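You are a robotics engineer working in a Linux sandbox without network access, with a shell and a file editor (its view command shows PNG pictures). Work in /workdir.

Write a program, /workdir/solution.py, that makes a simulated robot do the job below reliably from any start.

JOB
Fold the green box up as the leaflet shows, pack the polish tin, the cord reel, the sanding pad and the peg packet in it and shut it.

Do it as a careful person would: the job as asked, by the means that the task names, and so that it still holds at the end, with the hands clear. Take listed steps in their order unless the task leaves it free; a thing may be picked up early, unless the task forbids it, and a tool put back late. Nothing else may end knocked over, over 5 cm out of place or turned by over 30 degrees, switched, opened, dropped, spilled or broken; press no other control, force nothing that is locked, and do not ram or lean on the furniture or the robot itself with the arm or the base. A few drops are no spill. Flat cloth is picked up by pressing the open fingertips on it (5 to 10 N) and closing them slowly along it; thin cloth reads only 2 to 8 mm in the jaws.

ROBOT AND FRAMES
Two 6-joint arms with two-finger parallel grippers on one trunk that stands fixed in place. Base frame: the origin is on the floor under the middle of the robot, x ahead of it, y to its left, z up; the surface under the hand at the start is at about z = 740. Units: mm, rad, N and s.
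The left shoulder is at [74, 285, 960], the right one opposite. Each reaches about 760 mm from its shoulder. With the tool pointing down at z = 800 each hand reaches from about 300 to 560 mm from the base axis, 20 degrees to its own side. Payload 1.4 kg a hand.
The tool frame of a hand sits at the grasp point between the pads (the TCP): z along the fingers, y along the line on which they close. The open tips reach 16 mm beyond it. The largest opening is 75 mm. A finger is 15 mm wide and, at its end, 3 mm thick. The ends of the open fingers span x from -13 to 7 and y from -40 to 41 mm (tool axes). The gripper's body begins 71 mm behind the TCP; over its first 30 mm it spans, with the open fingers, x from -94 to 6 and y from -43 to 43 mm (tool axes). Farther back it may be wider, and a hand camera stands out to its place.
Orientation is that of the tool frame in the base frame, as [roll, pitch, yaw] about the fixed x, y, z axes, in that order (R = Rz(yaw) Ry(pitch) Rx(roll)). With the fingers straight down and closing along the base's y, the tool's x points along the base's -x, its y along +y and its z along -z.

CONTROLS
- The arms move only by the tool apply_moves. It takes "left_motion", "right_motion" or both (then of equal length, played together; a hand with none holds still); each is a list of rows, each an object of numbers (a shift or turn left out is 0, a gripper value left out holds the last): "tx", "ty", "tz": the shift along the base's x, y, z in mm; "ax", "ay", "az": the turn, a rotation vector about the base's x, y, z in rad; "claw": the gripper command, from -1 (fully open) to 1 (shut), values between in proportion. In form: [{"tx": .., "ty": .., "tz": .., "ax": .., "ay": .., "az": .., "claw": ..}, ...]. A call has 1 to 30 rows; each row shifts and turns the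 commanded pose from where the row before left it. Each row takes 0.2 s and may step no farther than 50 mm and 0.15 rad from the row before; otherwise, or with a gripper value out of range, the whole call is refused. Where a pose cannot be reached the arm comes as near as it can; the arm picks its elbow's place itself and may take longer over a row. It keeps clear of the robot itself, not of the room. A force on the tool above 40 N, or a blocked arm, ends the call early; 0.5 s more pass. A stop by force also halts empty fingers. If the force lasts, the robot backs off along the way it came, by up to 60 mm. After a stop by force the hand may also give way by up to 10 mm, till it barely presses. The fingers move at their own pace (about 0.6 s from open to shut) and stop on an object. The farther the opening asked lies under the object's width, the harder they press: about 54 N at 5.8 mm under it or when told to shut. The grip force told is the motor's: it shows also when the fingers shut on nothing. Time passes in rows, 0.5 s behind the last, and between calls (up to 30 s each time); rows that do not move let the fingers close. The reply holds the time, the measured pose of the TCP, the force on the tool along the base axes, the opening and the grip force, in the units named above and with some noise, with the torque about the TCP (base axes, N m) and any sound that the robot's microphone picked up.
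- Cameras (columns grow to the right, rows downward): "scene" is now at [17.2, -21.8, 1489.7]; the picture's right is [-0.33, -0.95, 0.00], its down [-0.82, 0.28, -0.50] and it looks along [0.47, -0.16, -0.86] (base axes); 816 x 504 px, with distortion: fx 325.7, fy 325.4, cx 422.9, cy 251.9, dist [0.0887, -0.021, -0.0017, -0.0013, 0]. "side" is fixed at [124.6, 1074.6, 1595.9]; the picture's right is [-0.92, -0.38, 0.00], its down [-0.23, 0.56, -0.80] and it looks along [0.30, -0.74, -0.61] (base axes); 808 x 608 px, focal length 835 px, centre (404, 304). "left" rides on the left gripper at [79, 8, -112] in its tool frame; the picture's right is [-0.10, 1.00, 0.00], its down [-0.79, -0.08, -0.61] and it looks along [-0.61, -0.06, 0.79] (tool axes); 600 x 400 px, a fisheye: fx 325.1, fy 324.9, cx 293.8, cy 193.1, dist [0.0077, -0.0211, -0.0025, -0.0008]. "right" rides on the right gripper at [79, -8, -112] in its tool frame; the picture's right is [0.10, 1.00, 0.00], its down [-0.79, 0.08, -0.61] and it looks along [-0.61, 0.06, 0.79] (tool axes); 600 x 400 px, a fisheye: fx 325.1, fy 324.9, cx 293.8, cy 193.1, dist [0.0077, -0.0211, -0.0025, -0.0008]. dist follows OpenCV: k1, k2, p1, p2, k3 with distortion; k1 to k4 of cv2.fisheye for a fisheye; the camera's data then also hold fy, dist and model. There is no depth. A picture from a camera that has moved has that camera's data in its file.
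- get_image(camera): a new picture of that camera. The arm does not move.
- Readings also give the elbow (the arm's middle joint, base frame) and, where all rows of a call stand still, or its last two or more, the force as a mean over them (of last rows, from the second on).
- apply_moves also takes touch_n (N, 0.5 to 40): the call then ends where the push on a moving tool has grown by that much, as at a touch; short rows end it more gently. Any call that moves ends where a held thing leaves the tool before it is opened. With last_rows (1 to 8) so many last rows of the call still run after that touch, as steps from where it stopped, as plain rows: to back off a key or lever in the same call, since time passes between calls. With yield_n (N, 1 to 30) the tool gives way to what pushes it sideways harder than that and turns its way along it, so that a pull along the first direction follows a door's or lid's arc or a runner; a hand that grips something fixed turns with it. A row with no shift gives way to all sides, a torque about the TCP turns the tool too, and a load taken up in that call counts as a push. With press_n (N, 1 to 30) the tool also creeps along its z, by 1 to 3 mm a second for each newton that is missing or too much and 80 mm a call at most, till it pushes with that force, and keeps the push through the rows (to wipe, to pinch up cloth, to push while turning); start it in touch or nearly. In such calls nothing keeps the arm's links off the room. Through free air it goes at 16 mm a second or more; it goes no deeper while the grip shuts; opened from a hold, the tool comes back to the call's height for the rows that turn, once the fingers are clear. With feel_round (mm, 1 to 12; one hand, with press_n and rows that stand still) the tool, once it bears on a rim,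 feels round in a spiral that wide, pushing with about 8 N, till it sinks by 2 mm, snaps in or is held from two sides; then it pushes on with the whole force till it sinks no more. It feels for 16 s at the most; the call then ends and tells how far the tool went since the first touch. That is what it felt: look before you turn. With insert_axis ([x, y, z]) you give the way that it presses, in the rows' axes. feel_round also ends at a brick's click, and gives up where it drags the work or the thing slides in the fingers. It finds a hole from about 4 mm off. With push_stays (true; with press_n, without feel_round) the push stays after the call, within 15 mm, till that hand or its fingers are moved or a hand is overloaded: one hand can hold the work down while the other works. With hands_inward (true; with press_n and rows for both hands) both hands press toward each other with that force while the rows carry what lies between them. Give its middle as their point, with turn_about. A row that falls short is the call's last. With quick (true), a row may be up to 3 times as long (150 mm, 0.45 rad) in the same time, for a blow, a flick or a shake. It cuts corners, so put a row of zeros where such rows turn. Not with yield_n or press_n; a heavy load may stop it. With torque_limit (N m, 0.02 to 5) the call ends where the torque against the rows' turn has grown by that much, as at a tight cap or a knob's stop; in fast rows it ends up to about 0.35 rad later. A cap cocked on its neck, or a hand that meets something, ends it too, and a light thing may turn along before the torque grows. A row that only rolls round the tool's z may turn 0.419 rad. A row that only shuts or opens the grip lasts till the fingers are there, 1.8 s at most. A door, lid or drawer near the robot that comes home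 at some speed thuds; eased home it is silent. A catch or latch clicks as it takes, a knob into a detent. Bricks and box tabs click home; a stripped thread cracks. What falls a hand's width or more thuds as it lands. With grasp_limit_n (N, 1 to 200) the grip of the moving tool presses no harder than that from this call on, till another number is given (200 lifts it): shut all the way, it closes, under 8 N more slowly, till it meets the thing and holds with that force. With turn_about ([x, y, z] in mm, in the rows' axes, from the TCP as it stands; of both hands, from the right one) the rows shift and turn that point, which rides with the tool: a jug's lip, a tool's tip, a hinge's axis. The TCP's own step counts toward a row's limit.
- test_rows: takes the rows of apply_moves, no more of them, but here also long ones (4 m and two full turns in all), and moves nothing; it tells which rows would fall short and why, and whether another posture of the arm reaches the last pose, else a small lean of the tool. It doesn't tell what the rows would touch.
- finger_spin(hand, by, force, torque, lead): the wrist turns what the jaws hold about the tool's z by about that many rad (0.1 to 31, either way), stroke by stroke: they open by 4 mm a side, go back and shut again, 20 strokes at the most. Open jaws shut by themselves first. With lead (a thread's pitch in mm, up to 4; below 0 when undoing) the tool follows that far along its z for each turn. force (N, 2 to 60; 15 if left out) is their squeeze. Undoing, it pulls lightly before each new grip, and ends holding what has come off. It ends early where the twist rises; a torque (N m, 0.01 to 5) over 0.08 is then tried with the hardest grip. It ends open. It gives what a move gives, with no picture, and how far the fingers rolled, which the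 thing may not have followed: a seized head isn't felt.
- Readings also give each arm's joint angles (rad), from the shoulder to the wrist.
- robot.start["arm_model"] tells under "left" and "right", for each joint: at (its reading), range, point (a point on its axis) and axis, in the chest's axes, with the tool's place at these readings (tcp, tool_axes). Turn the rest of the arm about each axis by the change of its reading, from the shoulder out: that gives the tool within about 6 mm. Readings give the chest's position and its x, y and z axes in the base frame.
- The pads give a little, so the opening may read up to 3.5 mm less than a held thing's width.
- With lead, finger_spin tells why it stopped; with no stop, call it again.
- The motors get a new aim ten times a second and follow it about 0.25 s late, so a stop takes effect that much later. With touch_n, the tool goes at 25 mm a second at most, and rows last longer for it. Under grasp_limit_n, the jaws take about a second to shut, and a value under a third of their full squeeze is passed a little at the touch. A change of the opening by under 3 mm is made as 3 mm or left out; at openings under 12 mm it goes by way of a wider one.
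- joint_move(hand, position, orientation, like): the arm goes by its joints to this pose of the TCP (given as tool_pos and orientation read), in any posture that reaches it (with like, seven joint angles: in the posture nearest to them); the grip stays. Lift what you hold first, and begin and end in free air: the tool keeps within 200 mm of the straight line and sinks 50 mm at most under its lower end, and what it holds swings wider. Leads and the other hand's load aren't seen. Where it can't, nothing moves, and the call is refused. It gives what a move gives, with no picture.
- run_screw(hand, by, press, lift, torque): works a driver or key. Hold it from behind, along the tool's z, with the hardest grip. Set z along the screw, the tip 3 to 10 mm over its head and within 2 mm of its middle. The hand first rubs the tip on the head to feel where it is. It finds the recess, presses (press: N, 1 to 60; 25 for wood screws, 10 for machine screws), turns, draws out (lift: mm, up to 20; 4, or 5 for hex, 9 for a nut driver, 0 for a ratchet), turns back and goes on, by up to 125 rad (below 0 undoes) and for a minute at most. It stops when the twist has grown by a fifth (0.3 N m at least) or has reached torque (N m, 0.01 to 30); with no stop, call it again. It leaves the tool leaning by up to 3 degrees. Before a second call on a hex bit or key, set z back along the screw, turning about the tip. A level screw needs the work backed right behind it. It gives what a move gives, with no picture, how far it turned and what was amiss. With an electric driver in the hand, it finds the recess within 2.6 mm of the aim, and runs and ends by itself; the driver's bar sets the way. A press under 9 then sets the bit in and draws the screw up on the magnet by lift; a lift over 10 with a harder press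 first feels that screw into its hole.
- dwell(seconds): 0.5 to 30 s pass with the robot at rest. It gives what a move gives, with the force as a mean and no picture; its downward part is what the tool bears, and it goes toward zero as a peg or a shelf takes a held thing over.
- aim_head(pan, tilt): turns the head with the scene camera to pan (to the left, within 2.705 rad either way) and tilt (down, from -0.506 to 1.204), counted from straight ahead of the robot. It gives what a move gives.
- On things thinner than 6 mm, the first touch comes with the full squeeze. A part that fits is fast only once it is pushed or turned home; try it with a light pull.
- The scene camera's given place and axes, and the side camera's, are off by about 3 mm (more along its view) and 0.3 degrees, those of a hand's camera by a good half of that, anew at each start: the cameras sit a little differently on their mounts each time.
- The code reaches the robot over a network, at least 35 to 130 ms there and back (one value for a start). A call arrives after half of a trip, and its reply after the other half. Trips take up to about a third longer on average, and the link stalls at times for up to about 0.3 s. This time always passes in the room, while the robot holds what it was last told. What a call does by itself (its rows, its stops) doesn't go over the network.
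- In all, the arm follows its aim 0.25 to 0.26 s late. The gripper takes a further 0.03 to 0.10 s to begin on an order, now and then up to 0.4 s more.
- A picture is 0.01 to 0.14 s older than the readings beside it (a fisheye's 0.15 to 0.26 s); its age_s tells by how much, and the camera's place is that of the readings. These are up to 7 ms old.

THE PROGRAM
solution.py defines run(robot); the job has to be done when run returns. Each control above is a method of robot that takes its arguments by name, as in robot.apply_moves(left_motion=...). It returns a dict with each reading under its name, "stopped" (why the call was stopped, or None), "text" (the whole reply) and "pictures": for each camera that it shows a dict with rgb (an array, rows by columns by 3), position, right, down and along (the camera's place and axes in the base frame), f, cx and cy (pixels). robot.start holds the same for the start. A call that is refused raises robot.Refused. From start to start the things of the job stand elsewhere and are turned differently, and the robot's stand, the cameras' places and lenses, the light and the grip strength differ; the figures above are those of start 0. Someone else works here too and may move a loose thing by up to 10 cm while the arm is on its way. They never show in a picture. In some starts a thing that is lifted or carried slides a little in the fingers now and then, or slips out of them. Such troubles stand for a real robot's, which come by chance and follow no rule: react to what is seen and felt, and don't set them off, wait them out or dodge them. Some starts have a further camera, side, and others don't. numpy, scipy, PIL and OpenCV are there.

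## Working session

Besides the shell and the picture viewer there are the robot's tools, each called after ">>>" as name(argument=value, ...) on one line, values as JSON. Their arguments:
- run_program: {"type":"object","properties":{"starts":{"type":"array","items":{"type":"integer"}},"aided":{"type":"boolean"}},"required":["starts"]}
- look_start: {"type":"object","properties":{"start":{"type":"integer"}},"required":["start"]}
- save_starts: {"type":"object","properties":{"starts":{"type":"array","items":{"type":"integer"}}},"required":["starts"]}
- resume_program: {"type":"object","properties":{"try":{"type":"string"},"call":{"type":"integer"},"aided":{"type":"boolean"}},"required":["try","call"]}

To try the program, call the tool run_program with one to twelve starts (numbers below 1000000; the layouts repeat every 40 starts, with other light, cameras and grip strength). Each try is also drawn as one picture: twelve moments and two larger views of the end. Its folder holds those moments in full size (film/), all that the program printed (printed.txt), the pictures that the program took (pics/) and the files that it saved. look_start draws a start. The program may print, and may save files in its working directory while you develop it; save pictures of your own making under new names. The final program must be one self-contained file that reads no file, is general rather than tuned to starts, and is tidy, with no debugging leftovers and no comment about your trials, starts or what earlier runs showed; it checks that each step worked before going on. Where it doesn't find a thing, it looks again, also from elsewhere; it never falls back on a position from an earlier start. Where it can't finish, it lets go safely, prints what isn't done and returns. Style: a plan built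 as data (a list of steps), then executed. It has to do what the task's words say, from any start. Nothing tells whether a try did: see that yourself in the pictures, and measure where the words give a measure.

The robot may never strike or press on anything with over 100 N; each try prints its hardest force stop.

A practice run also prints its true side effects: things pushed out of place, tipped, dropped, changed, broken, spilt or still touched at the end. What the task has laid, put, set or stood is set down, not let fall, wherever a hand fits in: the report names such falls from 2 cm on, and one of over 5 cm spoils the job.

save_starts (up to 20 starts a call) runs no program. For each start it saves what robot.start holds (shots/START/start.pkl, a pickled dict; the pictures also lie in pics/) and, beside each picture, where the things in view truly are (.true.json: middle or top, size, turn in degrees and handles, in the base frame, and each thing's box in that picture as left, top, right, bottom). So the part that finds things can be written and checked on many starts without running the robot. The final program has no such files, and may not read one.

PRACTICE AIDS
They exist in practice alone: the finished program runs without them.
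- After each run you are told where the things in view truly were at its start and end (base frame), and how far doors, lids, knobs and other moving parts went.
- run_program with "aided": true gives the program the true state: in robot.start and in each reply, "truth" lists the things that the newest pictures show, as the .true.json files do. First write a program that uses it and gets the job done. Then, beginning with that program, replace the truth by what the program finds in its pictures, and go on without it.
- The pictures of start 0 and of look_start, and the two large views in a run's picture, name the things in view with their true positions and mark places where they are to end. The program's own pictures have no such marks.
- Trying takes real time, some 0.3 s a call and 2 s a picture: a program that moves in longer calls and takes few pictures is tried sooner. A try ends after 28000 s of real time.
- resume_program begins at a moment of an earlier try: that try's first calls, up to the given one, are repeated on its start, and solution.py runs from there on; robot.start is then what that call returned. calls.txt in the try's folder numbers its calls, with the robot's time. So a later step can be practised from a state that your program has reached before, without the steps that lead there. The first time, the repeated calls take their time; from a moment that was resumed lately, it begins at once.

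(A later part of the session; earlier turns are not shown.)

```bash
cd /workdir; cat src/p3.py; cat src/p9.py; cat mk.sh
```

```text
# ---------------------------------------------------------------- the robot

class Key:
    """A place in some frame for a point of the hand, with the hand's turn, its opening and its push."""

    def __init__(self, frame, p, R, opening=None, push=(0, 0, 0), tip=TIP, rows=1, grip=False):
        self.p, self.R, self.push = at(frame, p), frame[:3, :3] @ R, frame[:3, :3] @ push
        self.opening, self.tip, self.rows, self.grip = opening, vec(*tip), rows, grip

    @property
    def pose(self):
        return pose(self.R, self.p - self.R @ self.tip)

    def but(self, shift=0, **changes):
        key = copy.copy(self)
        vars(key).update(changes, p=self.p + shift)
        return key

    def back(self, length):
        """The key drawn back along the fingers, with no push."""
        return self.but(-length * self.R[:, 2], push=np.zeros(3), rows=1)

    def over(self, height, **changes):
        """The same key at a height above the bench, with no push."""
        return self.but(vec(0, 0, TABLE + height - self.p[2]), **{'push': np.zeros(3), 'rows': 1, **changes})


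class Stopped(Trouble):
    """The robot has ended a move early."""


class OutOfReach(Trouble):
    """No arm gets to where it is needed."""


def row_between(start, end):
    return dict(zip(('tx', 'ty', 'tz', 'ax', 'ay', 'az'), (apart(end, start) / (1, 1, 1, 200, 200, 200)).tolist()))


class Rig:
    """The robot, with what is known of its errors, of the bench and of the things on it."""

    def __init__(self, robot):
        self.robot, self.reading = robot, dict(robot.start)
        self.arms = {hand: Arm(hand, inv(self.read(hand)) @ camera_pose(robot.start['pictures'][hand])) for hand in HANDS}
        self.command = {hand: self.read(hand) for hand in HANDS}
        self.jaws = {hand: self.opening(hand) for hand in HANDS}
        self.last = {hand: Key(self.read(hand), (0, 0, 0), np.eye(3), tip=(0, 0, 0)) for hand in HANDS}
        self.head_error, self.sightings, self.placements, self.colours = np.zeros(6), [], [], {}
        self.box, self.bench, self.things, self.sounds, self.retry = Box(x=400, y=100), None, {}, [], 0

    def call(self, control, **arguments):
        reply = getattr(self.robot, control)(**arguments)
        self.reading.update(reply)
        self.sounds += re.findall(r'click', reply['text'])
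        return reply

    def wait(self, seconds):
        self.call('dwell', seconds=seconds)

    def read(self, hand):
        return pose(Rotation.from_euler('xyz', self.reading[hand + '_orientation']).as_matrix(), self.reading[hand + '_tool_pos'])

    def opening(self, hand):
        return self.reading[hand + '_opening']

    def tool(self, hand):
        return self.arms[hand].tool(backward(hand, self.read(hand)))

    def miss(self, hand, key):
        """How far the hand's point is short of the key."""
        return key.p - at(self.tool(hand), key.tip)

    # ------------------------------------------------------------ moving

    def aim(self, hand, key):
        """The joint angles to ask for: the soft joints give the push when they are held back from them."""
        q = self.arms[hand].joints(key.pose)
        T, points, axes = forward(hand, q)
        return np.clip(q + np.cross(axes, at(T, key.tip) - points) @ key.push / 1000 / STIFFNESS, LOW, HIGH)

    def path(self, hand, start, key, count):
        """Poses from start to the key: the tool turns as the joints would take it, and goes round the trunk on long ways."""
        q0, q1, poses = backward(hand, start), self.aim(hand, key), [start]
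        a, b = start[:3, 3], forward(hand, q1)[0][:3, 3]
        for t in np.linspace(0, 1, count + 1)[1:]:
            p = a + t * (b - a)
            if norm(b - a) > 200:
                p[:2] *= max(1, min(380, norm(a[:2]) + t * (norm(b[:2]) - norm(a[:2]))) / norm(p[:2]))
            T = pose(forward(hand, q0 + t * (q1 - q0))[0][:3, :3], p)
            poses.append(forward(hand, np.clip(backward(hand, T), LOW, HIGH))[0])
        return poses

    def rows(self, hand, key, step):
        """The rows that take a hand to a key, each with the pose that it starts from."""
        count, size = key.rows, 1
        while size >= 1:
            count = int(np.ceil(count * size))
            poses = self.path(hand, self.command[hand], key, count)
            size = 0.999 * max(max(norm(d[:3]) / step, norm(d[3:]) / 24) for d in map(apart, poses[1:], poses))
        rows = list(map(row_between, poses, poses[1:]))
        if key.grip or key.opening is not None:
            openings = np.zeros(count) if key.grip else np.linspace(self.jaws[hand], key.opening, count + 1)[1:]
            for row, opening in zip(rows, openings):
                row['claw'] = float(np.clip(1 - opening / 37.5, -1, 1))
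            self.jaws[hand] = openings[-1]
        self.command[hand], self.last[hand] = poses[-1], key
        return zip(rows, poses)

    def go(self, hand, *keys, step=20, retries=2, **options):
        """Take a hand through the keys. After a stop, try the rest again; a place just out of reach is passed over."""
        if self.last[hand].grip:
            self.jaws[hand] = self.opening(hand)
        plan = [(row, start, index) for index, key in enumerate(keys) for row, start in self.rows(hand, key, step)]
        for first in range(0, len(plan), 30):
            part = plan[first:first + 30]
            reply = self.call('apply_moves', **{hand + '_motion': [row for row, _, _ in part]}, **options)
            stop, short = reply['stopped'], re.search(r'out of reach.*', reply['text'])
            if stop or short:
                number = re.search(r'row (\d+)', stop or short.group())
                _, self.command[hand], index = part[min(int(number.group(1)), len(part)) - 1 if number else 0]
                gap, rest = norm(self.miss(hand, keys[index])), keys[index + (not stop):]
                self.jaws[hand], self.last[hand] = self.opening(hand), self.here(hand, keys[index])
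                if stop:
                    retries -= 0.25 if self.is_harmless(stop) else 1
                    self.take_up()
                if retries <= -1:
                    raise Stopped(stop)
                if not stop and gap > 12:
                    raise OutOfReach('a place is out of reach')
                return self.go(hand, *rest, step=step, retries=retries, **options)

    def is_harmless(self, stop):
        """Whether a stop tells only that card has slid out from between fingers that were not gripping it."""
        return 'left the tool' in stop and not any(self.last[hand].grip for hand in HANDS if hand + ' hand' in stop)

    def take_up(self):
        """A stop leaves both hands slack where they are: a hand that was holding something down presses again."""
        self.sync(*HANDS)
        for hand in HANDS:
            if self.last[hand].push.any():
                self.go(hand, self.last[hand], retries=0)

    def here(self, hand, key):
        """The key, moved to where the hand has got to."""
        return key.but(-self.miss(hand, key), R=self.tool(hand)[:3, :3], push=np.zeros(3), opening=None, rows=4)

    def sync(self, *hands):
        """In free air: count further moves from where the hands have got to, which takes out their sag."""
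        for hand in hands:
            self.command[hand] = self.read(hand)

    def hover(self, hand, key, height, **changes):
        """Bring the empty hand over a key, with the fingers set for it."""
        self.go(hand, key.over(height, **changes), step=40, grasp_limit_n=200)
        if abs(self.opening(hand) - self.jaws[hand]) > 6:
            self.wait(1)
        self.sync(hand)

    def lift(self, hand, height=110):
        """Ease the push off and go straight up, as far as the arm reaches."""
        key = self.last[hand].but(push=np.zeros(3), opening=None, grip=False, rows=3)
        if key.p[2] < TABLE + height:
            with suppress(OutOfReach):
                self.go(hand, key.but(vec(0, 0, 4)), key.over(height), step=25)

    def park(self, *hands):
        for hand in hands:
            self.lift(hand)
            key = Key(BENCH, (280, 1.4 * SHOULDER[hand][1], 170), lean(0, 10), 75)
            if norm(key.p - self.last[hand].p) > 1:
                self.go(hand, key, step=45)
                self.sync(hand)

    def servo(self, hand, keys, bias=0, passes=2, mask=1, limit=25, gain=0.9, **options):
        """Go through the keys, shifted by a bias that grows by what the hand falls short of the last."""
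        for _ in range(passes):
            self.go(hand, *[key.but(bias) for key in keys], **options)
            keys, miss = keys[-1:], self.miss(hand, keys[-1])
            miss = mask @ miss if np.ndim(mask) else miss
            bias = np.clip(bias + gain * miss, -limit, limit)
            if norm(miss) < 2:
                break
        return bias

    def ease(self, hand, *keys):
        """The least room that the keys leave the joints; more than 16 degrees is no better."""
        return min(16, *[room(self.aim(hand, key)) for key in keys])

    def fits(self, hand, key, margin=6):
        """Whether the arm reaches the key and keeps off the big things on the bench there."""
        q = self.arms[hand].joints(key.pose)
        if room(q) < margin:
            return False
        balls = self.arms[hand].balls(q, 75)
        return (self.bench.clearance(balls) > balls[:, 3] - 0.35 * (balls[:, 2] - TABLE)).all()

    def allowed(self, hand, *keys, margin=0):
        """Whether the robot itself finds nothing in the way of these keys, were they nearer to it by the margin."""
        poses = [self.command[hand]]
        for key in keys:
            poses += self.path(hand, poses[-1], key.but(vec(-margin, 0, 0)), 2)[1:]
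        return 'short by' not in self.call('test_rows', **{hand + '_motion': list(map(row_between, poses, poses[1:]))})['text']

    # ------------------------------------------------------------ looking

    def camera(self, name, given):
        """Where a camera truly is, from the place that the robot gives for it."""
        if name == 'scene':
            return nudged(given, self.head_error)
        return self.arms[name].camera(backward(name, given @ inv(self.arms[name].mount)))

    def look(self, name):
        picture = self.call('get_image', camera=name)['pictures'][name]
        balls = [arm.balls(backward(hand, self.read(hand)), self.opening(hand))[:-3 if hand == name else None]
                 for hand, arm in self.arms.items()]
        return View(picture, self.camera(name, camera_pose(picture)), np.concatenate(balls))

    def sight(self, name, view, rough=False):
        """Note where a camera was in relation to the box, for the calibration."""
        view.T = self.camera(name, camera_pose(view.picture))
        T, information, share = fit_camera(view, self.box, rough)
        if share < 0.6:
            return False
        weights = inv(np.linalg.cholesky(0.5 * inv(information) + 0.09 * np.eye(6)))
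        self.sightings.append((name, camera_pose(view.picture), len(self.placements) - 1, T, weights))
        self.colours.setdefault(name, []).extend(bench_colours(view, self.box)[::10])
        return True

    def adjust(self):
        """Fit the arms' and the head's errors, and the box's places, to all the sightings."""
        def residuals(x):
            self.arms[LEFT].error, self.arms[RIGHT].error, self.head_error = x[:15], x[15:30], x[30:36]
            moves = [box.frame @ flat(*d) @ inv(box.frame) for box, d in zip(self.placements, x[36:].reshape(-1, 3))]
            return np.concatenate([weights @ apart(self.camera(name, given), moves[i] @ T)
                                   for name, given, i, T, weights in self.sightings])
        x = np.r_[self.arms[LEFT].error, self.arms[RIGHT].error, self.head_error, np.zeros(3 * len(self.placements))]
        spread = np.r_[Arm.SPREAD, Arm.SPREAD, [4] * 3, [1.3] * 3, [8, 8, 2] * len(self.placements)]
        for scale in (20, 2):
            x, _ = settle(residuals, x, spread, scale)
        residuals(x)
        box = self.placements[-1]
        (px, py, _), yaw = at(box.frame, (*x[-3:-1], 0)), box['yaw'] + x[-1]
        return box.but({'x': px, 'y': py, 'yaw': yaw})

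    def colour(self, name):
        return np.median(self.colours[name], 0)

    def track(self, *hands, scans=()):
        """Bring the box up to date: its place and its folds; scans name folds to be sought anew, and between which angles."""
        views = [self.look(name) for name in ('scene', *hands)]
        box, share = self.follow(views, self.box)
        if share < 0.5:
            found = self.follow(views, search_box(views[0], self.box, self.box['yaw'] + np.arange(-60, 61, 6))[1])
            if found[1] > max(0.55, share):
                box, share = found
        for ranges in scans:
            box = scan_folds(views, box, ranges)
        if scans:
            box, share = self.follow(views, box)
        if share < 0.35:
            raise Trouble('the box is not seen')
        self.box = box

    @staticmethod
    def follow(views, box):
        spread = {'x': 10, 'y': 10, 'yaw': 4, **{name: 3 for name in NAMES if box[name]}}
        box, _, share = fit_box(views, box, spread)
        return box, share

    def expect(self, folds):
        self.box = self.box.but(folds)

    def spot(self, name, camera, view, x, y):
        """Look for a thing on the bench within x and y; gives its place, or None."""
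        top = Map(view, x, y, THINGS[name][2], 2)
        free = (top.points[..., 0] > self.bench.edge(top.points[..., 1]) - 20) & (self.bench.clearance(top.points) > -10)
        signs = [(2 * like * free - 1) * top.shown for like in likeness(name, top, self.colour(camera), self.box)]
        score, *place = search_thing(name, top, *signs)
        return vec(*place) if score > LEAST_FIT[name] else None


# ---------------------------------------------------------------- the plan

PLAN = [
    ('find the blank', survey),
    ('calibrate roughly', calibrate, 6),
    ('clear the way', clear_way),
    ('raise one side', raise_sides, 1),
    ('tow the blank to its place', place_box),
    ('calibrate', calibrate, 10),
    ('raise the other side', raise_sides, 2),
    ('set the far side upright', set_side, FAR),
    ('set the near side upright', set_side, NEAR),
    ('fold the far back ear in', fold_ear, FAR, 1),
    ('fold the near back ear in', fold_ear, NEAR, 1),
    ('fold the far front ear in', fold_ear, FAR, -1),
    ('fold the near front ear in', fold_ear, NEAR, -1),
    ('raise the front wall', raise_front),
    ('roll the inner wall over and lock it', lock_front),
    ('raise the near wing', raise_lid_flap, WING[NEAR], wing_crease(NEAR, 230)),
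    ('raise the far wing', raise_lid_flap, WING[FAR], wing_crease(FAR, 230)),
    ('raise the tuck', raise_lid_flap, 'tuck', (0, 297.5, -90, 0)),
    ('set the far wing upright', set_wing, FAR),
    ('set the near wing upright', set_wing, NEAR),
    *[(f'pack the {name}', pack, name) for name in PLACES],
    ('shut the lid', shut_lid),
    ('take the hands away', lambda rig: rig.park(*HANDS)),
]
TRIES = 8


def let_go(rig):
    """Set down or open whatever the hands hold, gently, and take them away."""
    for hand in HANDS:
        key = rig.here(hand, rig.last[hand])
        with suppress(Trouble):
            if key.grip and rig.opening(hand) > 25:
                rig.go(hand, key.over(8), touch_n=6, retries=0)
                key = rig.here(hand, key)
        with suppress(Trouble):
            key = key.but(grip=False, opening=min(rig.opening(hand) + 14 * key.grip, 75))
            rig.go(hand, key, key.back(max(0, TABLE + 75 - key.p[2])))
    for hand in HANDS * 2:
        with suppress(Trouble):
            rig.park(hand)


def attempt(rig, step, *arguments):
    """Carry out a step; after a trouble, free the hands, look and try again. Gives the trouble that stays, if any."""
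    trouble = None
    for rig.retry in range(TRIES):
        try:
            if trouble:
                let_go(rig)
                if rig.bench:
                    with suppress(Trouble):
                        rig.track()
            return step(rig, *arguments)
        except (Trouble, rig.robot.Refused) as error:
            trouble = error
            print(f"{rig.reading['time']:.0f} s:   {trouble}")
    return trouble


def run(robot):
    rig = Rig(robot)
    for number, (title, *step) in enumerate(PLAN):
        print(f"{rig.reading['time']:.0f} s: {title}")
        trouble = attempt(rig, *step)
        if trouble:
            attempt(rig, let_go)
            print(f'Stopped: {trouble}. Not done:', '; '.join(title for title, *_ in PLAN[number:]))
            return
    print('The box is folded, packed and shut.')
#!/bin/bash
# mk.sh "DEV dict" [run-prefix step]...   |  mk.sh final
cd /workdir; cat src/p[1-9].py > solution.py
if [ "$1" != final ]; then echo "DEV = dict($1)" >> solution.py; cat src/dev.py >> solution.py; fi
[ -n "$EXP" ] && cat dev/$EXP.py >> solution.py
shift; [ -n "$1" ] && echo "STATES = []" >> solution.py
while [ -n "$1" ]; do f=$(ls runs/$1/s$(printf %02d $2)_*.txt); echo "STATES.append('$(cat $f)')" >> solution.py; echo $f; shift; shift; done
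python3 -m py_compile solution.py
```

```bash
cd /workdir; ls runs | tail -15; grep -v '^ *\(go\|mv\|row\)' runs/101_start152/out.txt | cut -c1-220 | head -120
```

```text
100_start143
100_start148
100_start149
101_start151
101_start152
101_start153
101_start154
101_start156
101_start158
101_start159
101_start165
101_start175
101_start185
101_start187
101_start188
[0] === 0 find the blank t=0 real=0
[6]   edge (np.float64(204.0), np.float64(1.3877787807814457e-17)) at 475,267,-4 err -1.0,-4.3,0.6 
[6] === 1 calibrate roughly t=6 real=12
[8]   track  at 475,267,-4 err -1.0,-4.2,0.6  sh=0.89
[49]   track  at 475,267,-4 err 1.5,1.1,0.4  sh=0.99
[49]   cal 12 [-0.1 2.1 -0.1 7.0 7.2 -7.7 9.7 -4.6 1.9 -0.9 -2.8 -1.3 -2.1 0.4 -1.4] [-1.1 1.3 -0.6 4.4 0.7 -11.5 4.6 1.3 -2.4 -1.2 -1.8 0.2 -2.1 0.5 -0.8] [-4.7 1.0 5.6 0.4 -0.8 0.4]
[49] === 2 clear the way t=54 real=111
[54]   spot peg packet right [296.0 -22.0 114.0] err [1.0 -2.0 0.0]
[54]   carry peg packet 45
[65]   spot polish tin right [404.0 -126.0 0.0] err [0.0 -3.0 0.0]
[65]   carry polish tin 45
[69]   TEXT stopped in row 4 (right hand): the held thing left the tool
[69]   TROUBLE stopped in row 4 (right hand): the held thing left the tool; the comma
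[75]   track  at 475,267,-4 err 1.5,1.2,0.4  sh=0.99
[80]   spot polish tin right [404.0 -130.0 0.0] err [2.0 -2.0 0.0]
[80]   carry polish tin 45
[92]   spot sanding pad right [374.0 -16.0 93.0] err [2.0 -2.0 -1.0]
[92]   carry sanding pad 45
[103]   spot cord reel right [576.0 -150.0 0.0] err [-1.0 -3.0 0.0]
[103]   carry cord reel 45
[106]   TEXT stopped in row 4 (right hand): the held thing left the tool
[106]   TROUBLE stopped in row 4 (right hand): the held thing left the tool; the comma
[111]   track  at 475,267,-4 err 1.4,1.2,0.4  sh=0.99
[116]   spot cord reel right [572.0 -154.0 0.0] err [-1.0 -3.0 0.0]
[116]   carry cord reel 45
[123] === 3 raise one side t=189 real=323
[127]   track l at 475,267,-4 err 2.0,1.4,0.2  sh=0.89
[127]   pinch_up left near side 48 20
[133]   track l at 469,269,-4 err 1.2,2.4,0.3  sh=0.93
[145]   track l at 469,269,-4 err 1.2,2.1,0.2  sh=0.93
[151]   track l at 465,270,-4 err 1.6,2.7,0.2  sh=0.93
[166]   track l at 462,270,-4 err 1.6,2.9,0.1  sh=0.91
[172]   track l at 459,271,-4 err 1.6,2.5,-0.0  sh=0.94
[172]   TROUBLE the flap has not come up
[178]   track  at 459,271,-4 err 1.5,0.9,-0.0  sh=0.97
[182]   track l at 459,271,-4 err 1.7,1.4,-0.2  sh=0.90
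[182]   pinch_up left near side 48 20
[188]   track l at 453,273,-4 err 1.3,1.9,-0.2  sh=0.94
[200]   track l at 452,273,-4 err 1.1,1.5,-0.3  sh=0.89
[206]   track l at 448,274,-5 err 1.3,1.6,0.6  sh=0.95
[220]   track l at 447,274,-5 err 0.8,2.1,0.4  sh=0.90
[226]   track l at 443,276,-5 err 0.7,1.3,0.5  sh=0.93
[226]   TROUBLE the flap has not come up
[232]   track  at 443,276,-5 err 0.8,0.1,0.4  sh=0.97
[236]   track l at 443,276,-5 err 0.4,0.6,0.3  sh=0.86
[236]   pinch_up left near side 48 20
[242]   track l at 437,277,-5 err 1.1,2.5,0.3  sh=0.91
[255]   track l at 433,277,-5 err 1.0,2.6,0.2  sh=0.91
[261]   track l at 428,279,-5 err 1.0,2.5,0.0  sh=0.90
[261]   TROUBLE the flap has not come up
[267]   track  at 428,279,-5 err 1.0,0.6,0.1  sh=0.99
[271]   track l at 428,279,-5 err 0.9,1.2,-0.2  sh=0.85
[271]   pinch_up left near side 48 20
[277]   track l at 423,280,-5 err 0.7,2.4,-0.1  sh=0.95
[289]   track l at 422,280,-5 err 0.7,1.9,-0.3  sh=0.90
[295]   track l at 419,281,-5 err 0.3,2.1,-0.3  sh=0.94
[307]   track l at 416,281,-6 err 0.9,2.6,0.6  sh=0.92
[313]   track l at 411,283,-6 err 0.7,1.7,0.5  sh=0.94
[313]   TROUBLE the flap has not come up
[319]   track  at 411,283,-6 err 0.9,0.6,0.5  sh=1.00
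[323]   track l at 411,283,-6 err 0.6,1.3,0.4  sh=0.87
[323]   pinch_up left near side 48 20
[329]   track l at 408,284,-6 err 0.8,1.5,0.4  sh=0.95
[343]   track l at 406,284,-6 err 0.6,2.0,0.3  sh=0.92
[349]   track l at 400,286,-6 err 1.2,1.2,0.2  sh=0.93
[360]   track l at 399,286,-6 err 0.5,1.9,0.1  sh=0.90
[366]   track l at 393,288,-6 err 0.7,1.4,-0.1  sh=0.90
[366]   TROUBLE the flap has not come up
[372]   track  at 393,288,-6 err 1.1,0.3,-0.1  sh=1.00
[376]   track l at 393,288,-6 err 1.9,0.3,-0.3  sh=0.93
[376]   pinch_up left near side 48 20
[382]   track l at 390,287,-7 err 1.8,2.1,0.4  sh=0.93
[390]   TEXT stopped in row 2 (left hand): the force on the tool passed its limit at 40 N (the readings are from after the stop)
[393]   track l at 388,288,-7 err 1.6,0.6,0.1  sh=0.93
[399]   track l at 384,287,-7 err 1.9,0.9,-0.3  sh=0.92
[407]   TEXT stopped in row 3 (left hand): the force on the tool passed its limit at 40 N (the readings are from after the stop)
[410]   track l at 382,287,-8 err 1.8,0.9,0.5  sh=0.92
[416]   track l at 380,287,-8 err 1.5,0.5,0.1  sh=0.93
[426]   track l at 378,287,-8 err 1.6,0.6,-0.1  sh=0.92
[426]   TROUBLE the flap has not come up
[431]   track  at 378,287,-8 err 0.9,0.1,0.1  sh=0.99
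[438]   track l at 378,287,-8 err 1.7,0.8,-0.2  sh=0.99
[438]   pinch_up left near side 48 20
[444]   track l at 373,286,-8 err 2.1,2.3,-0.1  sh=0.99
[455]   track l at 372,286,-8 err 1.4,2.5,-0.1  sh=0.98
[461]   track l at 368,286,-8 err 1.7,2.1,-0.2  sh=0.99
[476]   track l at 367,286,-8 err 1.7,2.0,-0.0  sh=0.98
[478]   TEXT left hand out of reach: row 10 (row 10: the arm would meet the robot's body; short by 8.0 mm and 0.035 rad)
[482]   track l at 362,286,-8 err 1.6,1.4,-0.1  sh=0.98
[482]   TROUBLE the flap has not come up
[482] FAILED raise one side the flap has not come up
```

```bash
cd /workdir; cat tmp/pin.py | head -60; cat tmp/lib.py; cat mv.sh; cat sm.sh; cat src/dev.py
```

```text
import sys,re
def show(run,steps):
    out=open(f'runs/{run}/out.txt').read().split('\n'); mv=[l for l in open(f'runs/{run}/moves.txt').read().split('\n') if l]
    cur=None; marks=[]
    for l in out:
        m=re.match(r'\[(\d+)\] (.*)',l)
        if not m: continue
        n,t=int(m[1]),m[2]
        if t.startswith('==='): cur=int(t.split()[1])
        marks.append((n,cur,t))
    for i,(n,cur,t) in enumerate(marks):
        if 'pinch_up' in t and cur in steps:
            j=next(k for k in range(i+1,len(marks)) if 'TROUBLE' in marks[k][2] or marks[k][2].startswith('===') or 'tow' in marks[k][2]); end=marks[j][0]
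            s=''
            for l in mv:
                k=int(l[1:l.index(']')])
                if n<k<=end:
                    o=float(re.search(r' o ([\d.-]+)',l)[1]); rows=int(l.split()[2])
                    s+=(f'{o:.0f}' + ('!' if 'STOP' in l else '')+' ') if 'push' in l else '| ' if not s.endswith('| ') else ''
            tr=next(m[2] for m in marks[j:] if 'track' in m[2]) if any('track' in m[2] for m in marks[j:]) else ''
            print(run[9:],cur,s,'BAD' if 'TROUBLE' in marks[j][2] else 'ok',' '.join(re.findall(r'at \S+|(?:nw|fw|tuc|ns|fs)=\d+',tr)))
for run in sys.argv[2:]: show(run,eval(sys.argv[1]))
import sys,pickle,glob,os,base64,zlib,numpy as np
from PIL import Image
src=''.join(open(f'src/p{i}.py').read() for i in (1,2,3,4,5,9)); exec(src)
np.set_printoptions(precision=1, suppress=True, linewidth=220, formatter={'float': lambda x: f'{x:.1f}', 'int': str})
def unplain(o):
    if isinstance(o, tuple) and len(o) == 2 and isinstance(o[0], str) and o[0].startswith('@'):
        if o[0] == '@Box': return Box(o[1])
        x = object.__new__(globals()[o[0][1:]]); vars(x).update(unplain(o[1])); return x
    if isinstance(o, dict): return {k: unplain(v) for k, v in o.items()}
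    if isinstance(o, list): return [unplain(v) for v in o]
    return o
def load_rig(run,step):
    st=pickle.loads(zlib.decompress(base64.b64decode(open(glob.glob(f'runs/{run}/s{step:02d}_*.txt')[0]).read())))
    rig=object.__new__(Rig); vars(rig).update(unplain(st['rig'])); rig.reading=st['reading']; return rig
_c={}
def files(run):
    if run not in _c:
        import json
        idx={}
        for j in glob.glob(f'runs/{run}/pics/*.json'):
            if 'true' in j: continue
            idx.setdefault(j.split('_')[-1][:-5],[]).append(j[:-5]+'.png')
        out={}
        for cam,l in idx.items():
            l.sort(key=lambda f:int(os.path.basename(f).split('_')[0])); vs=sorted(glob.glob(f'runs/{run}/v*_{cam}.pkl'))
            for v,p in zip(vs[::-1],l[::-1]): out[int(os.path.basename(v)[1:5])]=(v,p,cam)
        _c[run]=dict(sorted(out.items()))
    return _c[run]
def load_view(run,n):
    v,p,cam=files(run)[n]; d=pickle.load(open(v,'rb')); d['picture']['rgb']=np.array(Image.open(p).convert('RGB')); d['cam']=cam; d['file']=p
    return View(d['picture'],d['T'],d['balls']),d
#!/bin/bash
# mv.sh run from to : moves, compact
d=$(ls -d runs/$1* | tail -1)
awk -F'[][]' -v a=${2:-0} -v b=${3:-99999} '$2>=a && $2<=b' $d/moves.txt | sed 's/ push \[0 0 0\]//; s/ at / /; s/  |/|/; s/-0\.0/0/g; s/\.0\b//g; s/ ang \[[^]]*\]//'
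#!/bin/bash
# sm.sh run : one summary per start
for d in runs/$1_*; do echo "--- ${d#*_}"; grep -E "===|TROUBLE|FAILED|CRASH|TEXT|LOST|Error|END|CHEAT" $d/out.txt | grep -v "sound" | sed 's/ real=.*//; s/  */ /g' | cut -c1-130 | awk '/===/{sub("t=","",$NF); if ($3%5==0) printf "%s@%s ", $3, $NF; s=$3; next} {printf "\n  s%s %s ", s, $0}'; echo; done


# ================================================================ DEV ONLY
import pickle, base64, zlib, time, traceback
np.set_printoptions(precision=1, suppress=True, linewidth=220, formatter={'float': lambda x: f'{x:.1f}', 'int': str})
D = dict(n=0, truth={}, t0=time.time())
KNOWN = ('time:', 'left_', 'right_', 'chest', 'head pan', 'left joints allow', 'right joints allow', 'taken', 'stops so far')
OLD = {'near': 'left', 'far': 'right'}
def P(*a):
    with open('out.txt', 'a') as f: print(f"[{D['n']}]", *a, file=f)
def tname(n):
    if n == 'tuck': return 'lid flap'
    w = n.split(); return ' '.join([OLD.get(w[0], w[0])] + w[1:]).replace('wing', 'lid wing')
def short(n): return {'front wall': 'FW', 'back wall': 'BW', 'inner wall': 'IW', 'wall top': 'WT'}.get(n) or (''.join(w[0] for w in n.split()) if ' ' in n else n[:3])
def true_box():
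    t = D['truth']; b = t.get('green box')
    if not b: return None
    return Box(x=b['centre'][0], y=b['centre'][1], yaw=b['yaw'], **{n: t[tname(n)]['now'] for n in NAMES[1:] if 'now' in t.get(tname(n), {})})
def tstr(rig):
    t = true_box()
    if not t: return ' '.join(f"{short(n)}={rig.box[n]:.0f}" for n in ['x', 'y', 'yaw'] + NAMES if rig.box[n])
    b = rig.box
    return f"at {t['x']:.0f},{t['y']:.0f},{t['yaw']:.0f} err {b['x']-t['x']:.1f},{b['y']-t['y']:.1f},{wrap(b['yaw']-t['yaw']):.1f} " + ' '.join(
        f"{short(n)}={t[n]:.0f}" + (f"({b[n]-t[n]:+.0f})" if abs(b[n] - t[n]) > 4 else '') for n in NAMES[1:] if changed(n, t[n]) or abs(b[n] - t[n]) > 4)
def changed(n, v, k='shown'):
    s = D.setdefault(k, {})
    if abs(s.get(n, 0) - v) > 2.5: s[n] = v; return True
_call = Rig.call
def call(self, control, **k):
    D['n'] += 1; r = _call(self, control, **k)
    for t in r.get('truth') or []: D['truth'][t['name'].replace('green box ', '')] = t
    for l in r['text'].split('\n'):
        if l and not any(l.startswith(x) for x in KNOWN) and (control != 'test_rows' or DEV.get('tests')): P('  TEXT', l.replace('; the commanded pose is now the measured one', '').replace(', approached as far as the arm can', '')[:150])
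    if control == 'apply_moves':
        with open('moves.txt', 'a') as f:
            for h in HANDS:
                if h + '_motion' in k or self.last[h].push.any():
                    key, R = self.last[h], self.box.frame[:3, :3]
                    if h + '_motion' not in k and not DEV.get('holder'): continue
                    tool = R.T @ self.arms[h].tool(backward(h, self.read(h)))[:3, :3] @ key.R.T @ R
                    lag = np.degrees(backward(h, self.command[h]) - backward(h, self.read(h)))
                    print(f"[{D['n']}]", h[0].upper() if h + '_motion' in k else h[0], len(k.get(h + '_motion', ())), 'at', at(inv(self.box.frame), key.p).round().astype(int), 'miss', self.miss(h, key) @ R, 'ang', np.degrees(unrot(tool)), 'push', (key.push @ R).round().astype(int),
                          'F', (np.array(r[h + '_wrist_force']) @ R).round().astype(int), 'lag', int(np.abs(lag[3:]).max()), round(norm((self.command[h] - self.read(h))[:3, 3])), 'o', self.opening(h), 'STOP' if r['stopped'] else '', file=f)
        if D.get('step') and any(w in D['step'] for w in DEV.get('peek', ())):
            D['n'] += 1; p = _call(self, 'get_image', camera=DEV.get('cam', 'scene'))
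            for t in p.get('truth') or []: D['truth'][t['name'].replace('green box ', '')] = t
            t = true_box()
            with open('moves.txt', 'a') as f: f.seek(f.tell() - 1); f.truncate(); print(' |', f"{t['x']:.0f},{t['y']:.0f},{t['yaw']:.0f}", *[f"{short(n)}={t[n]:.0f}" for n in NAMES[1:] if changed(n, t[n], 'peeked')], *[f"{t[n]:.1f}" for n in DEV.get('show', ())], file=f)
    return r
Rig.call = call
_go0 = Rig.go
def go0(self, hand, *keys, **k):
    if DEV.get('split') and any(w in D['step'] for w in DEV.get('peek', ())):
        for key in keys: _go0(self, hand, key, **k)
    else: _go0(self, hand, *keys, **k)
Rig.go = go0
_look = Rig.look
def look(self, name):
    v = _look(self, name)
    if DEV.get('save'):
        pic = dict(v.picture); pic['rgb'] = None
        pickle.dump(dict(picture=pic, T=v.T, balls=np.array([(*at(v.T, c), r) for c, r in v.balls]), box=dict(self.box), true=dict(true_box() or {}), truth={k: D['truth'].get(k) for k in THINGS},
                         colour=self.colour(name) if name in self.colours else None, step=D.get('step')), open(f"v{D['n']:04d}_{name}.pkl", 'wb'))
    return v
Rig.look = look
_track = Rig.track
def track(self, *a, **k):
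    try: r = _track(self, *a, **k)
    except Trouble:
        P('  LOST', tstr(self))
        if not DEV.get('cheat'): raise
        r = None; self.box = true_box()
    P('  track', ''.join(x[0] for x in a), tstr(self), f"sh={D.get('share', 0):.2f}"); t = true_box()
    if DEV.get('cheat') and t:
        if np.hypot(t['x'] - self.box['x'], t['y'] - self.box['y']) > 9: self.box = self.box.but({n: t[n] for n in ('x', 'y', 'yaw')}); P('  CHEAT place')
        self.box = self.box.but({n: t[n] if abs(t[n]) > 3 else 0 for n in NAMES[1:] if abs(t[n] - self.box[n]) > 5})
    return r
_follow = Rig.follow
def follow(*a, **k):
    r = _follow(*a, **k); D['share'] = r[1]; return r
Rig.follow = staticmethod(follow)
Rig.track = track
_spot = Rig.spot
def spot(self, name, camera, *a):
    r = _spot(self, name, camera, *a); t = D['truth'].get(name)
    if r is None: P('  spot', name, camera, 'NONE')
    elif t:
        e = r - (*t['centre'][:2], t['yaw']); e[2] = 0 if is_round(name) else wrap(e[2], 180)
        if camera != 'scene' or np.abs(e).max() > 6: P('  spot', name, camera, r, 'err', e)
    return r
Rig.spot = spot
def traced(f):
    def g(rig, *a, **k):
        P(' ', f.__name__, *[round(x) if isinstance(x, float) else x for x in a if isinstance(x, (str, int, float))])
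        try: return f(rig, *a, **k)
        except Trouble as e: raise
    return g
def state(rig): return {k: v for k, v in vars(rig).items() if k not in ('robot', 'reading')}
class U(pickle.Unpickler):
    def find_class(self, m, n): return globals()[n] if n in ('Arm', 'Box', 'Key', 'Bench') else super().find_class(m, n)
def plain(o):
    if isinstance(o, Box): return ('@Box', dict(o))
    if isinstance(o, (Arm, Key, Bench)): return ('@' + type(o).__name__, plain(vars(o)))
    if isinstance(o, dict): return {k: plain(v) for k, v in o.items()}
    if isinstance(o, list): return [plain(v) for v in o]
    return o
def unplain(o):
    if isinstance(o, tuple) and len(o) == 2 and isinstance(o[0], str) and o[0].startswith('@'):
        if o[0] == '@Box': return Box(o[1])
        x = object.__new__(globals()[o[0][1:]]); vars(x).update(unplain(o[1])); return x
    if isinstance(o, dict): return {k: unplain(v) for k, v in o.items()}
    if isinstance(o, list): return [unplain(v) for v in o]
    return o
def run(robot):
    if 'STATES' in globals():
        st = min((pickle.loads(zlib.decompress(base64.b64decode(x))) for x in STATES), key=lambda st: abs(st['reading']['time'] - robot.start['time'])); D.update(st['D']); D['t0'] = time.time()
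        rig = object.__new__(Rig); vars(rig).update(unplain(st['rig'])); rig.robot = robot; rig.reading = {**st['reading'], **robot.start}; first = st['number']
    else:
        rig = Rig(robot); first = 0
    globals()['TRIES'] = DEV.get('tries', 1)
    for n in DEV.get('trace', ()): globals()[n] = traced(globals()[n])
    for number, (title, step, *a) in enumerate(PLAN):
        if number < first: continue
        open(f's{number:02d}_{D["n"]}.txt', 'wb').write(base64.b64encode(zlib.compress(pickle.dumps(dict(D=D, rig=plain(state(rig)), number=number,
             reading={k: v for k, v in rig.reading.items() if k not in ('pictures', 'truth')})))))
        if number > DEV.get('last', 99) or number >= first + DEV.get('only', 99): break
        P(f"=== {number} {title} t={rig.reading['time']:.0f} real={time.time()-D['t0']:.0f}"); D['step'] = title
        def logged(rig, *a):
            try: return step(rig, *a)
            except (Trouble, robot.Refused) as e: P('  TROUBLE', str(e)[:70]); raise
        try: trouble = attempt(rig, logged, *a)
        except Exception: P('CRASH', traceback.format_exc()[-900:]); return
        if step is calibrate:
            P('  cal', len(rig.sightings), *[rig.arms[h].error for h in HANDS], rig.head_error)
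        if step is survey: P('  edge', rig.bench.line, tstr(rig))
        if trouble: P('FAILED', title, trouble); return
    P('END', f"t={rig.reading['time']:.0f} real={time.time()-D['t0']:.0f}")
```

```bash
cd /workdir; ./mv.sh 101_start152 123 200 | cut -c1-150; python3 tmp/pin.py "(3,6)" 101_start15{1,3,4,6,8,9} 101_start1{65,85,87,88} 100_start* 2>&1 | cut -c1-200 | head -50; ls runs | grep -E "start(32|72|112|152)$"; grep -h "cal " runs/101_start1{51,52,53,54,56,58,59,65,85,87,88}/out.txt | cut -c1-110
```

```text
[125] L 14 [-66 40 100] miss [0.7 -0.3 0.9] F [-4 1 0] lag 0 1 o 75 
[128] L 2 [-66 40 75] miss [-1.4 1.5 -1.4] F [-1 0 1] lag 0 2 o 75 
[129] L 10 [-66 40 3] miss [8.8 -1.3 4] push [0 0 -19] F [2 -4 20] lag 3 63 o 74.4 
[130] L 20 [-66 40 3] miss [10.4 -2.5 -1.2] push [0 0 -6] F [3 -1 5] lag 3 15 o 74.4 
[131] L 12 [-66 40 100] miss [0.8 -1 2.8] F [1 0 -1] lag 0 3 o 74.7 
[134] L 1 [-66 40 75] miss [1.3 0 1.5] F [3 1 0] lag 0 2 o 74.7 
[135] L 10 [-66 40 3] miss [5 -4 3.9] push [0 0 -19] F [-3 -3 22] lag 3 63 o 74.7 
[136] L 5 [-66 40 3] miss [4 -2.7 3] push [3 0 -19] F [-4 0 20] lag 2 42 o 64.2 
[137] L 4 [-66 40 3] miss [7.3 -3.1 3.9] push [2 0 -19] F [-3 0 18] lag 4 43 o 63.6 
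[138] L 4 [-66 40 3] miss [7.3 -5.3 0.9] push [2 0 -19] F [-1 0 22] lag 0 45 o 63.6 
[139] L 4 [-66 40 3] miss [7 -2.4 3.8] push [2 0 -19] F [-1 -1 18] lag 4 44 o 63.3 
[140] L 4 [-66 40 3] miss [7.3 -5 0.6] push [2 0 -19] F [-3 0 21] lag 0 45 o 63.3 
[141] L 4 [-66 40 3] miss [7.2 -3.6 3.9] push [2 0 -19] F [-1 -1 19] lag 4 44 o 63.3 
[142] L 4 [-66 40 3] miss [7.3 -5.3 0.8] push [2 0 -19] F [-2 0 22] lag 1 45 o 63.3 
[143] L 12 [-66 40 100] miss [-0.1 -1.2 1.3] F [0 0 0] lag 0 2 o 74.7 
[146] L 1 [-67 40 75] miss [-1.4 -2 -3.2] F [0 0 1] lag 0 4 o 74.7 
[147] L 10 [-67 40 3] miss [7.4 0.1 5] push [0 0 -19] F [0 -2 23] lag 4 61 o 74.4 
[148] L 20 [-67 40 3] miss [6.6 -0.9 -0.4] push [0 0 -6] F [3 -1 7] lag 2 13 o 74.1 
[149] L 12 [-67 40 100] miss [1.1 -0.2 4.5] F [2 -1 -2] lag 0 4 o 74.4 
[152] L 1 [-67 40 75] miss [0 -0.3 2.2] F [0 0 1] lag 0 2 o 74.4 
[153] L 10 [-67 40 3] miss [7.3 -0.6 3.9] push [0 0 -19] F [1 -1 20] lag 3 60 o 74.4 
[154] L 5 [-67 40 3] miss [5.6 -0.7 3.1] push [3 0 -19] F [-4 -1 20] lag 1 39 o 63.6 
[155] L 4 [-67 40 3] miss [9.2 0.1 4.1] push [2 0 -19] F [-1 0 18] lag 4 41 o 62.7 
[156] L 4 [-67 40 3] miss [9.4 -2.2 1] push [2 0 -19] F [-3 -1 22] lag 0 42 o 62.4 
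[157] L 4 [-67 40 3] miss [9.6 -0.1 3.8] push [2 0 -19] F [-1 0 18] lag 4 41 o 62.7 
[158] L 4 [-67 40 3] miss [9.6 -2.3 0.9] push [2 0 -19] F [-3 -2 24] lag 0 42 o 62.4 
[159] L 4 [-67 40 3] miss [9.8 -0.1 3.9] push [2 0 -19] F [-2 0 18] lag 4 40 o 62.4 
[160] L 4 [-67 40 3] miss [9.6 -2.8 0.2] push [2 0 -19] F [0 1 20] lag 0 43 o 45.3 
[161] L 4 [-67 40 3] miss [12.9 -1 3.2] push [2 0 -19] F [1 -1 18] lag 4 38 o 27.3 
[162] L 4 [-67 40 3] miss [15.2 -2.7 0.3] push [2 0 -19] F [-2 -1 24] lag 2 36 o 6.6 
[163] L 9 [-87 40 3] miss [4.2 -1.6 1.4] push [0 0 -10] F [-1 -1 11] lag 1 23 o 0 
[164] L 12 [-67 40 100] miss [3.8 1.6 2.2] F [0 -1 -1] lag 0 5 o 75 
[167] L 1 [-66 40 75] miss [2.1 1.6 0.2] F [-2 0 0] lag 0 3 o 75 
[168] L 10 [-66 40 3] miss [5.5 -0.4 2.5] push [0 0 -19] F [3 -2 21] lag 4 65 o 74.4 
[169] L 20 [-66 40 3] miss [11.5 -2.4 -1.2] push [0 0 -6] F [2 -1 5] lag 3 15 o 74.7 
[170] L 12 [-66 40 100] miss [1.3 -1.4 1.2] F [1 -1 0] lag 0 2 o 75 
[173] L 5 [-65 41 99] miss [-0.4 -1.7 0] F [0 0 0] lag 0 2 o 75 
[174] R 5 [-130 -700 168] miss [2.1 0.4 -0.7] F [0 0 -1] lag 0 2 o 72.9 
[175] L 4 [-65 41 110] miss [-0.5 -1 3.1] F [2 1 0] lag 0 3 o 75 
[176] L 15 [-190 134 170] miss [-1.7 -0.6 1.1] F [0 0 0] lag 0 2 o 75 
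[177] R 1 [-132 -704 170] miss [1.1 0.1 -1.9] F [0 1 0] lag 0 2 o 72.9 
[180] L 14 [-67 40 100] miss [2.4 -0.4 0.1] F [-4 1 0] lag 0 2 o 75 
[183] L 2 [-66 40 75] miss [-1.3 0.8 -1.4] F [4 1 1] lag 0 2 o 75 
[184] L 10 [-66 40 3] miss [7.7 -2.2 4.6] push [0 0 -19] F [2 -2 22] lag 4 60 o 74.7 
[185] L 20 [-66 40 3] miss [9.1 -3.2 -0.9] push [0 0 -6] F [1 0 6] lag 2 14 o 74.7 
[186] L 12 [-66 40 100] miss [1 -2.7 2.8] F [1 0 0] lag 0 4 o 75 
[189] L 1 [-66 40 75] miss [0.4 -0.1 -0.3] F [0 0 1] lag 0 1 o 75 
[190] L 10 [-66 40 3] miss [6.5 -3 3.9] push [0 0 -19] F [0 -2 23] lag 3 60 o 75 
[191] L 5 [-66 40 3] miss [4.7 -2.8 2.9] push [3 0 -19] F [-4 -1 22] lag 1 39 o 63.9 
[192] L 4 [-66 40 3] miss [7.5 -2.5 3.9] push [2 0 -19] F [-3 -2 21] lag 4 41 o 63.3 
[193] L 4 [-66 40 3] miss [8.4 -4 0.9] push [2 0 -19] F [-4 -1 22] lag 1 41 o 63 
[194] L 4 [-66 40 3] miss [8.4 -1.8 3.7] push [2 0 -19] F [-2 -1 18] lag 4 40 o 63 
[195] L 4 [-66 40 3] miss [8.4 -4.3 0.6] push [2 0 -19] F [-4 -2 23] lag 1 41 o 63 
[196] L 4 [-66 40 3] miss [8.2 -2.5 3.5] push [2 0 -19] F [-3 -1 19] lag 4 41 o 63 
[197] L 4 [-66 40 3] miss [8.3 -4.6 0.7] push [2 0 -19] F [-2 -1 24] lag 1 41 o 63 
[198] L 12 [-66 40 100] miss [4.1 -3.2 3.2] F [0 1 -1] lag 0 6 o 75 
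151 3 75 75 75 75 75 75 64 64 63 63 62 62 61 75 75 75 75 75 75 75 60 58 52 44 29 13 3 2 3 2 40 75  ok at 381,12,-2
151 6 74 73 75 75 75 75 69 69 68 68 67 67 66 75 75 75 74 75 75 75 66 64 59 54 44 23 16 3 2 3 2 40 75  ok at 394,9,1
153 3 75 74 75 75 75 75 66 66 66 66 66 66 65 75 75 75 74 75 75 75 64 63 60 58 52 41 16 2 2 2 2 40 75  ok at 400,11,1
153 6 74 73 74 75 75 75 64 64 64 63 62 62 62 74 74 74 75 75 75 75 62 62 59 55 50 19 2 2 2 2 40 75  ok at 384,15,0
154 3 75 74 75 75 75 75 66 66 66 66 66 66 66 75 75 75 74 74 74 74 66 65 64 62 57 51 37 19 13 3 2 3 2 40 74  ok at 382,12,1
154 6 75 74 75 75 75 75 66 66 65 64 63 60 58 56 51 43 27 2 3 4 3 40 75  ok at 379,12,1
156 3 75 74 74 75 75 74 68 68 68 68 68 68 68 75 75 74 74 75 75 75 69 68 66 63 57 49 29 21 13 3 2 2 2 40 75  ok at 383,13,1
156 6 75 75 75 75 75 75 62 62 62 61 61 61 61 73 73 73 74 75 75 75 61 60 59 56 52 48 38 21 2 2 2 2 41 75  ok at 382,13,1
158 3 75 75 75 75 75 75 67 66 65 63 59 56 46 26 18 2 2 2 2 40 75  ok at 397,14,2
158 6 75 75 75 75 75 75 61 60 59 57 53 49 42 25 10 2 2 2 2 40 75  ok at 391,15,2
159 3 75 74 75 75 75 75 70 70 70 70 70 70 70 73 73 73 75 75 75 75 66 66 64 61 56 50 37 21 18 7 3 2 2 2 40 75  ok at 394,10,2
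159 6 74 73 74 75 75 74 63 63 62 62 62 62 62 74 74 74 75 75 75 75 64 63 60 58 57 54 49 40 17 2 2 2 2 40 75  ok at 390,13,2
165 3 75 75 75 75 75 75 64 63 63 63 62 62 61 74 74 74 75 75 75 75 64 63 60 56 47 39 20 2 2 2 2 40 75  ok at 377,13,0
165 6 75 75 75 75 75 75 67 67 67 67 66 66 65 75 75 75 75 75 75 75 65 65 62 58 50 36 16 2 2 2 2 40 75  ok at 390,12,0
185 3 75 74 75 75 75 75 63 63 63 62 62 62 61 73 73 73 74 75 75 75 65 62 57 51 40 24 12 3 2 2 2 40 75  ok at 386,7,0
185 6 75 74 74 75 75 75 65 64 62 60 56 52 44 18 15 3 2 2 2 40 75  ok at 392,8,0
187 3 75 74 75 75 75 75 60 59 59 59 59 58 58 74 74 74 74 74 74 74 62 61 58 52 47 36 19 10 3 3 3 3 40 74  ok at 405,9,-29
187 6 74 73 74 74 74 74 62 62 62 62 61 61 60 75 75 75 74 75 75 74 62 61 58 53 46 36 18 10 3 2 3 2 40 75  ok at 387,7,0
188 3 75 74 75 75 75 75 67 67 66 67 66 66 66 75 75 75 74 75 75 75 65 64 60 56 45 30 19 9 2 2 2 2 40 75  ok at 449,14,1 ns=66
188 6 75 74 75 75 75 75 66 65 65 63 63 63 62 74 74 74 75 75 75 74 63 63 61 58 52 43 26 2 2 2 2 40 75  ok at 420,12,2
Traceback (most recent call last):
  File "/workdir/tmp/pin.py", line 22, in <module>
    for run in sys.argv[2:]: show(run,eval(sys.argv[1]))
                             ~~~~^^^^^^^^^^^^^^^^^^^^^^^
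  File "/workdir/tmp/pin.py", line 3, in show
    out=open(f'runs/{run}/out.txt').read().split('\n'); mv=[l for l in open(f'runs/{run}/moves.txt').read().split('\n') if l]
        ~~~~^^^^^^^^^^^^^^^^^^^^^^^
FileNotFoundError: [Errno 2] No such file or directory: 'runs/100_start*/out.txt'
101_start152
[49]   cal 13 [0.9 0.5 4.3 7.0 2.0 -7.4 11.1 0.2 5.3 0.6 -4.1 -2.7 0.4 -0.6 0.1] [0.4 0.9 0.3 -8.7 1.4 -7.3 -4
[206]   cal 33 [0.6 1.5 3.8 6.7 2.3 -7.4 11.3 -0.1 4.4 0.5 -4.7 -2.9 0.7 -0.1 -2.2] [0.4 2.9 1.3 -10.2 1.6 -7.
[49]   cal 12 [-0.1 2.1 -0.1 7.0 7.2 -7.7 9.7 -4.6 1.9 -0.9 -2.8 -1.3 -2.1 0.4 -1.4] [-1.1 1.3 -0.6 4.4 0.7 -1
[48]   cal 13 [2.6 -0.1 1.5 4.9 -10.2 2.4 6.4 1.9 -0.8 2.1 -1.5 -0.9 -0.5 0.3 -2.0] [-0.2 2.1 1.9 -5.0 -1.3 -2
[194]   cal 34 [2.5 1.9 1.2 4.4 -9.8 2.4 6.6 1.9 1.4 1.3 -2.6 -1.0 -0.4 0.5 -3.9] [-0.0 4.0 0.3 -5.2 -0.6 -1.7
[50]   cal 13 [1.7 -0.3 1.7 -0.9 -2.4 1.5 5.3 -0.3 1.8 -0.2 -0.8 -0.4 -2.8 1.0 -0.6] [0.4 0.2 0.9 -3.8 -2.7 3.
[210]   cal 32 [1.4 1.2 1.8 -1.5 -2.4 0.9 5.3 0.8 1.5 0.5 -2.0 -1.0 -2.9 0.8 -2.6] [0.8 1.6 0.1 -3.4 -2.9 4.1 
[48]   cal 13 [0.9 3.0 0.8 -8.2 -2.4 3.3 0.3 -1.4 5.1 0.6 -3.7 0.8 -1.4 -0.8 -2.7] [-2.1 2.4 -1.9 -5.5 7.1 4.5
[222]   cal 33 [0.8 3.0 1.2 -8.8 -2.6 2.7 0.3 -0.6 5.6 1.0 -3.5 0.5 -1.0 -0.8 -2.4] [-1.6 3.7 -2.2 -6.2 5.4 4.
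[49]   cal 13 [1.4 -0.2 1.4 2.8 -4.1 -4.7 2.8 0.5 -0.2 0.7 -0.7 -0.1 -3.7 -0.6 -0.3] [-2.2 3.6 -1.7 10.1 0.5 1
[195]   cal 33 [1.0 0.3 1.5 2.6 -4.6 -5.9 3.3 2.4 -0.7 1.0 -1.2 -1.1 -3.6 -0.5 -2.0] [-1.6 2.6 -1.5 10.6 0.6 3
[50]   cal 12 [3.7 -1.0 3.6 18.5 -2.8 -5.5 16.9 -1.5 -1.7 1.2 -0.2 -2.2 1.6 -0.6 -3.2] [-0.2 3.1 -2.0 9.1 -2.4
[221]   cal 31 [3.8 -0.6 2.0 19.7 -3.4 -5.1 16.7 -1.1 -4.9 1.8 -0.1 -2.1 1.8 -0.0 -4.5] [-0.1 1.4 -2.5 10.9 -1
[50]   cal 13 [0.4 1.5 3.6 4.7 0.8 9.3 8.4 -6.4 5.4 -1.1 -1.9 -0.1 0.6 0.3 -2.4] [1.4 -1.1 0.1 8.7 -9.1 -3.2 3
[226]   cal 32 [0.3 1.9 1.6 7.5 0.4 9.7 8.3 -5.4 4.3 -0.6 -2.6 -0.5 0.8 0.3 -0.8] [1.6 0.4 0.5 8.2 -8.7 -2.3 5
[50]   cal 11 [3.7 2.2 -0.3 6.4 -6.2 -11.1 7.6 3.6 1.8 1.3 -1.6 -1.1 -2.0 -0.2 2.2] [1.6 1.5 -1.1 -11.3 -1.5 6
[229]   cal 32 [3.3 2.8 -0.2 6.0 -5.5 -11.7 8.0 2.2 2.4 1.0 -2.3 -1.1 -2.1 0.0 1.1] [1.1 3.7 -0.7 -11.1 -1.1 6
[49]   cal 12 [0.1 4.8 -1.7 1.7 4.7 14.3 1.4 -1.2 4.8 1.2 -4.0 -0.0 -2.6 0.3 -2.2] [0.0 -5.3 8.7 -17.2 6.6 -13
[203]   cal 33 [-0.6 3.7 1.7 -1.0 5.1 12.9 3.5 -0.4 6.3 0.4 -4.1 -1.2 -2.0 -0.6 -2.7] [0.7 0.6 -0.6 -13.7 6.8 
[50]   cal 13 [0.2 -1.0 0.2 -9.3 -2.0 -7.4 -3.9 0.4 0.3 0.0 0.6 1.1 -0.3 0.1 3.3] [0.2 2.6 0.4 -4.8 -3.8 1.7 1
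[242]   cal 33 [-0.5 -1.1 1.5 -10.4 -2.1 -8.7 -4.6 2.9 0.9 0.7 0.4 0.1 -0.8 -0.5 3.5] [0.2 2.4 1.0 -5.2 -3.1 2
```

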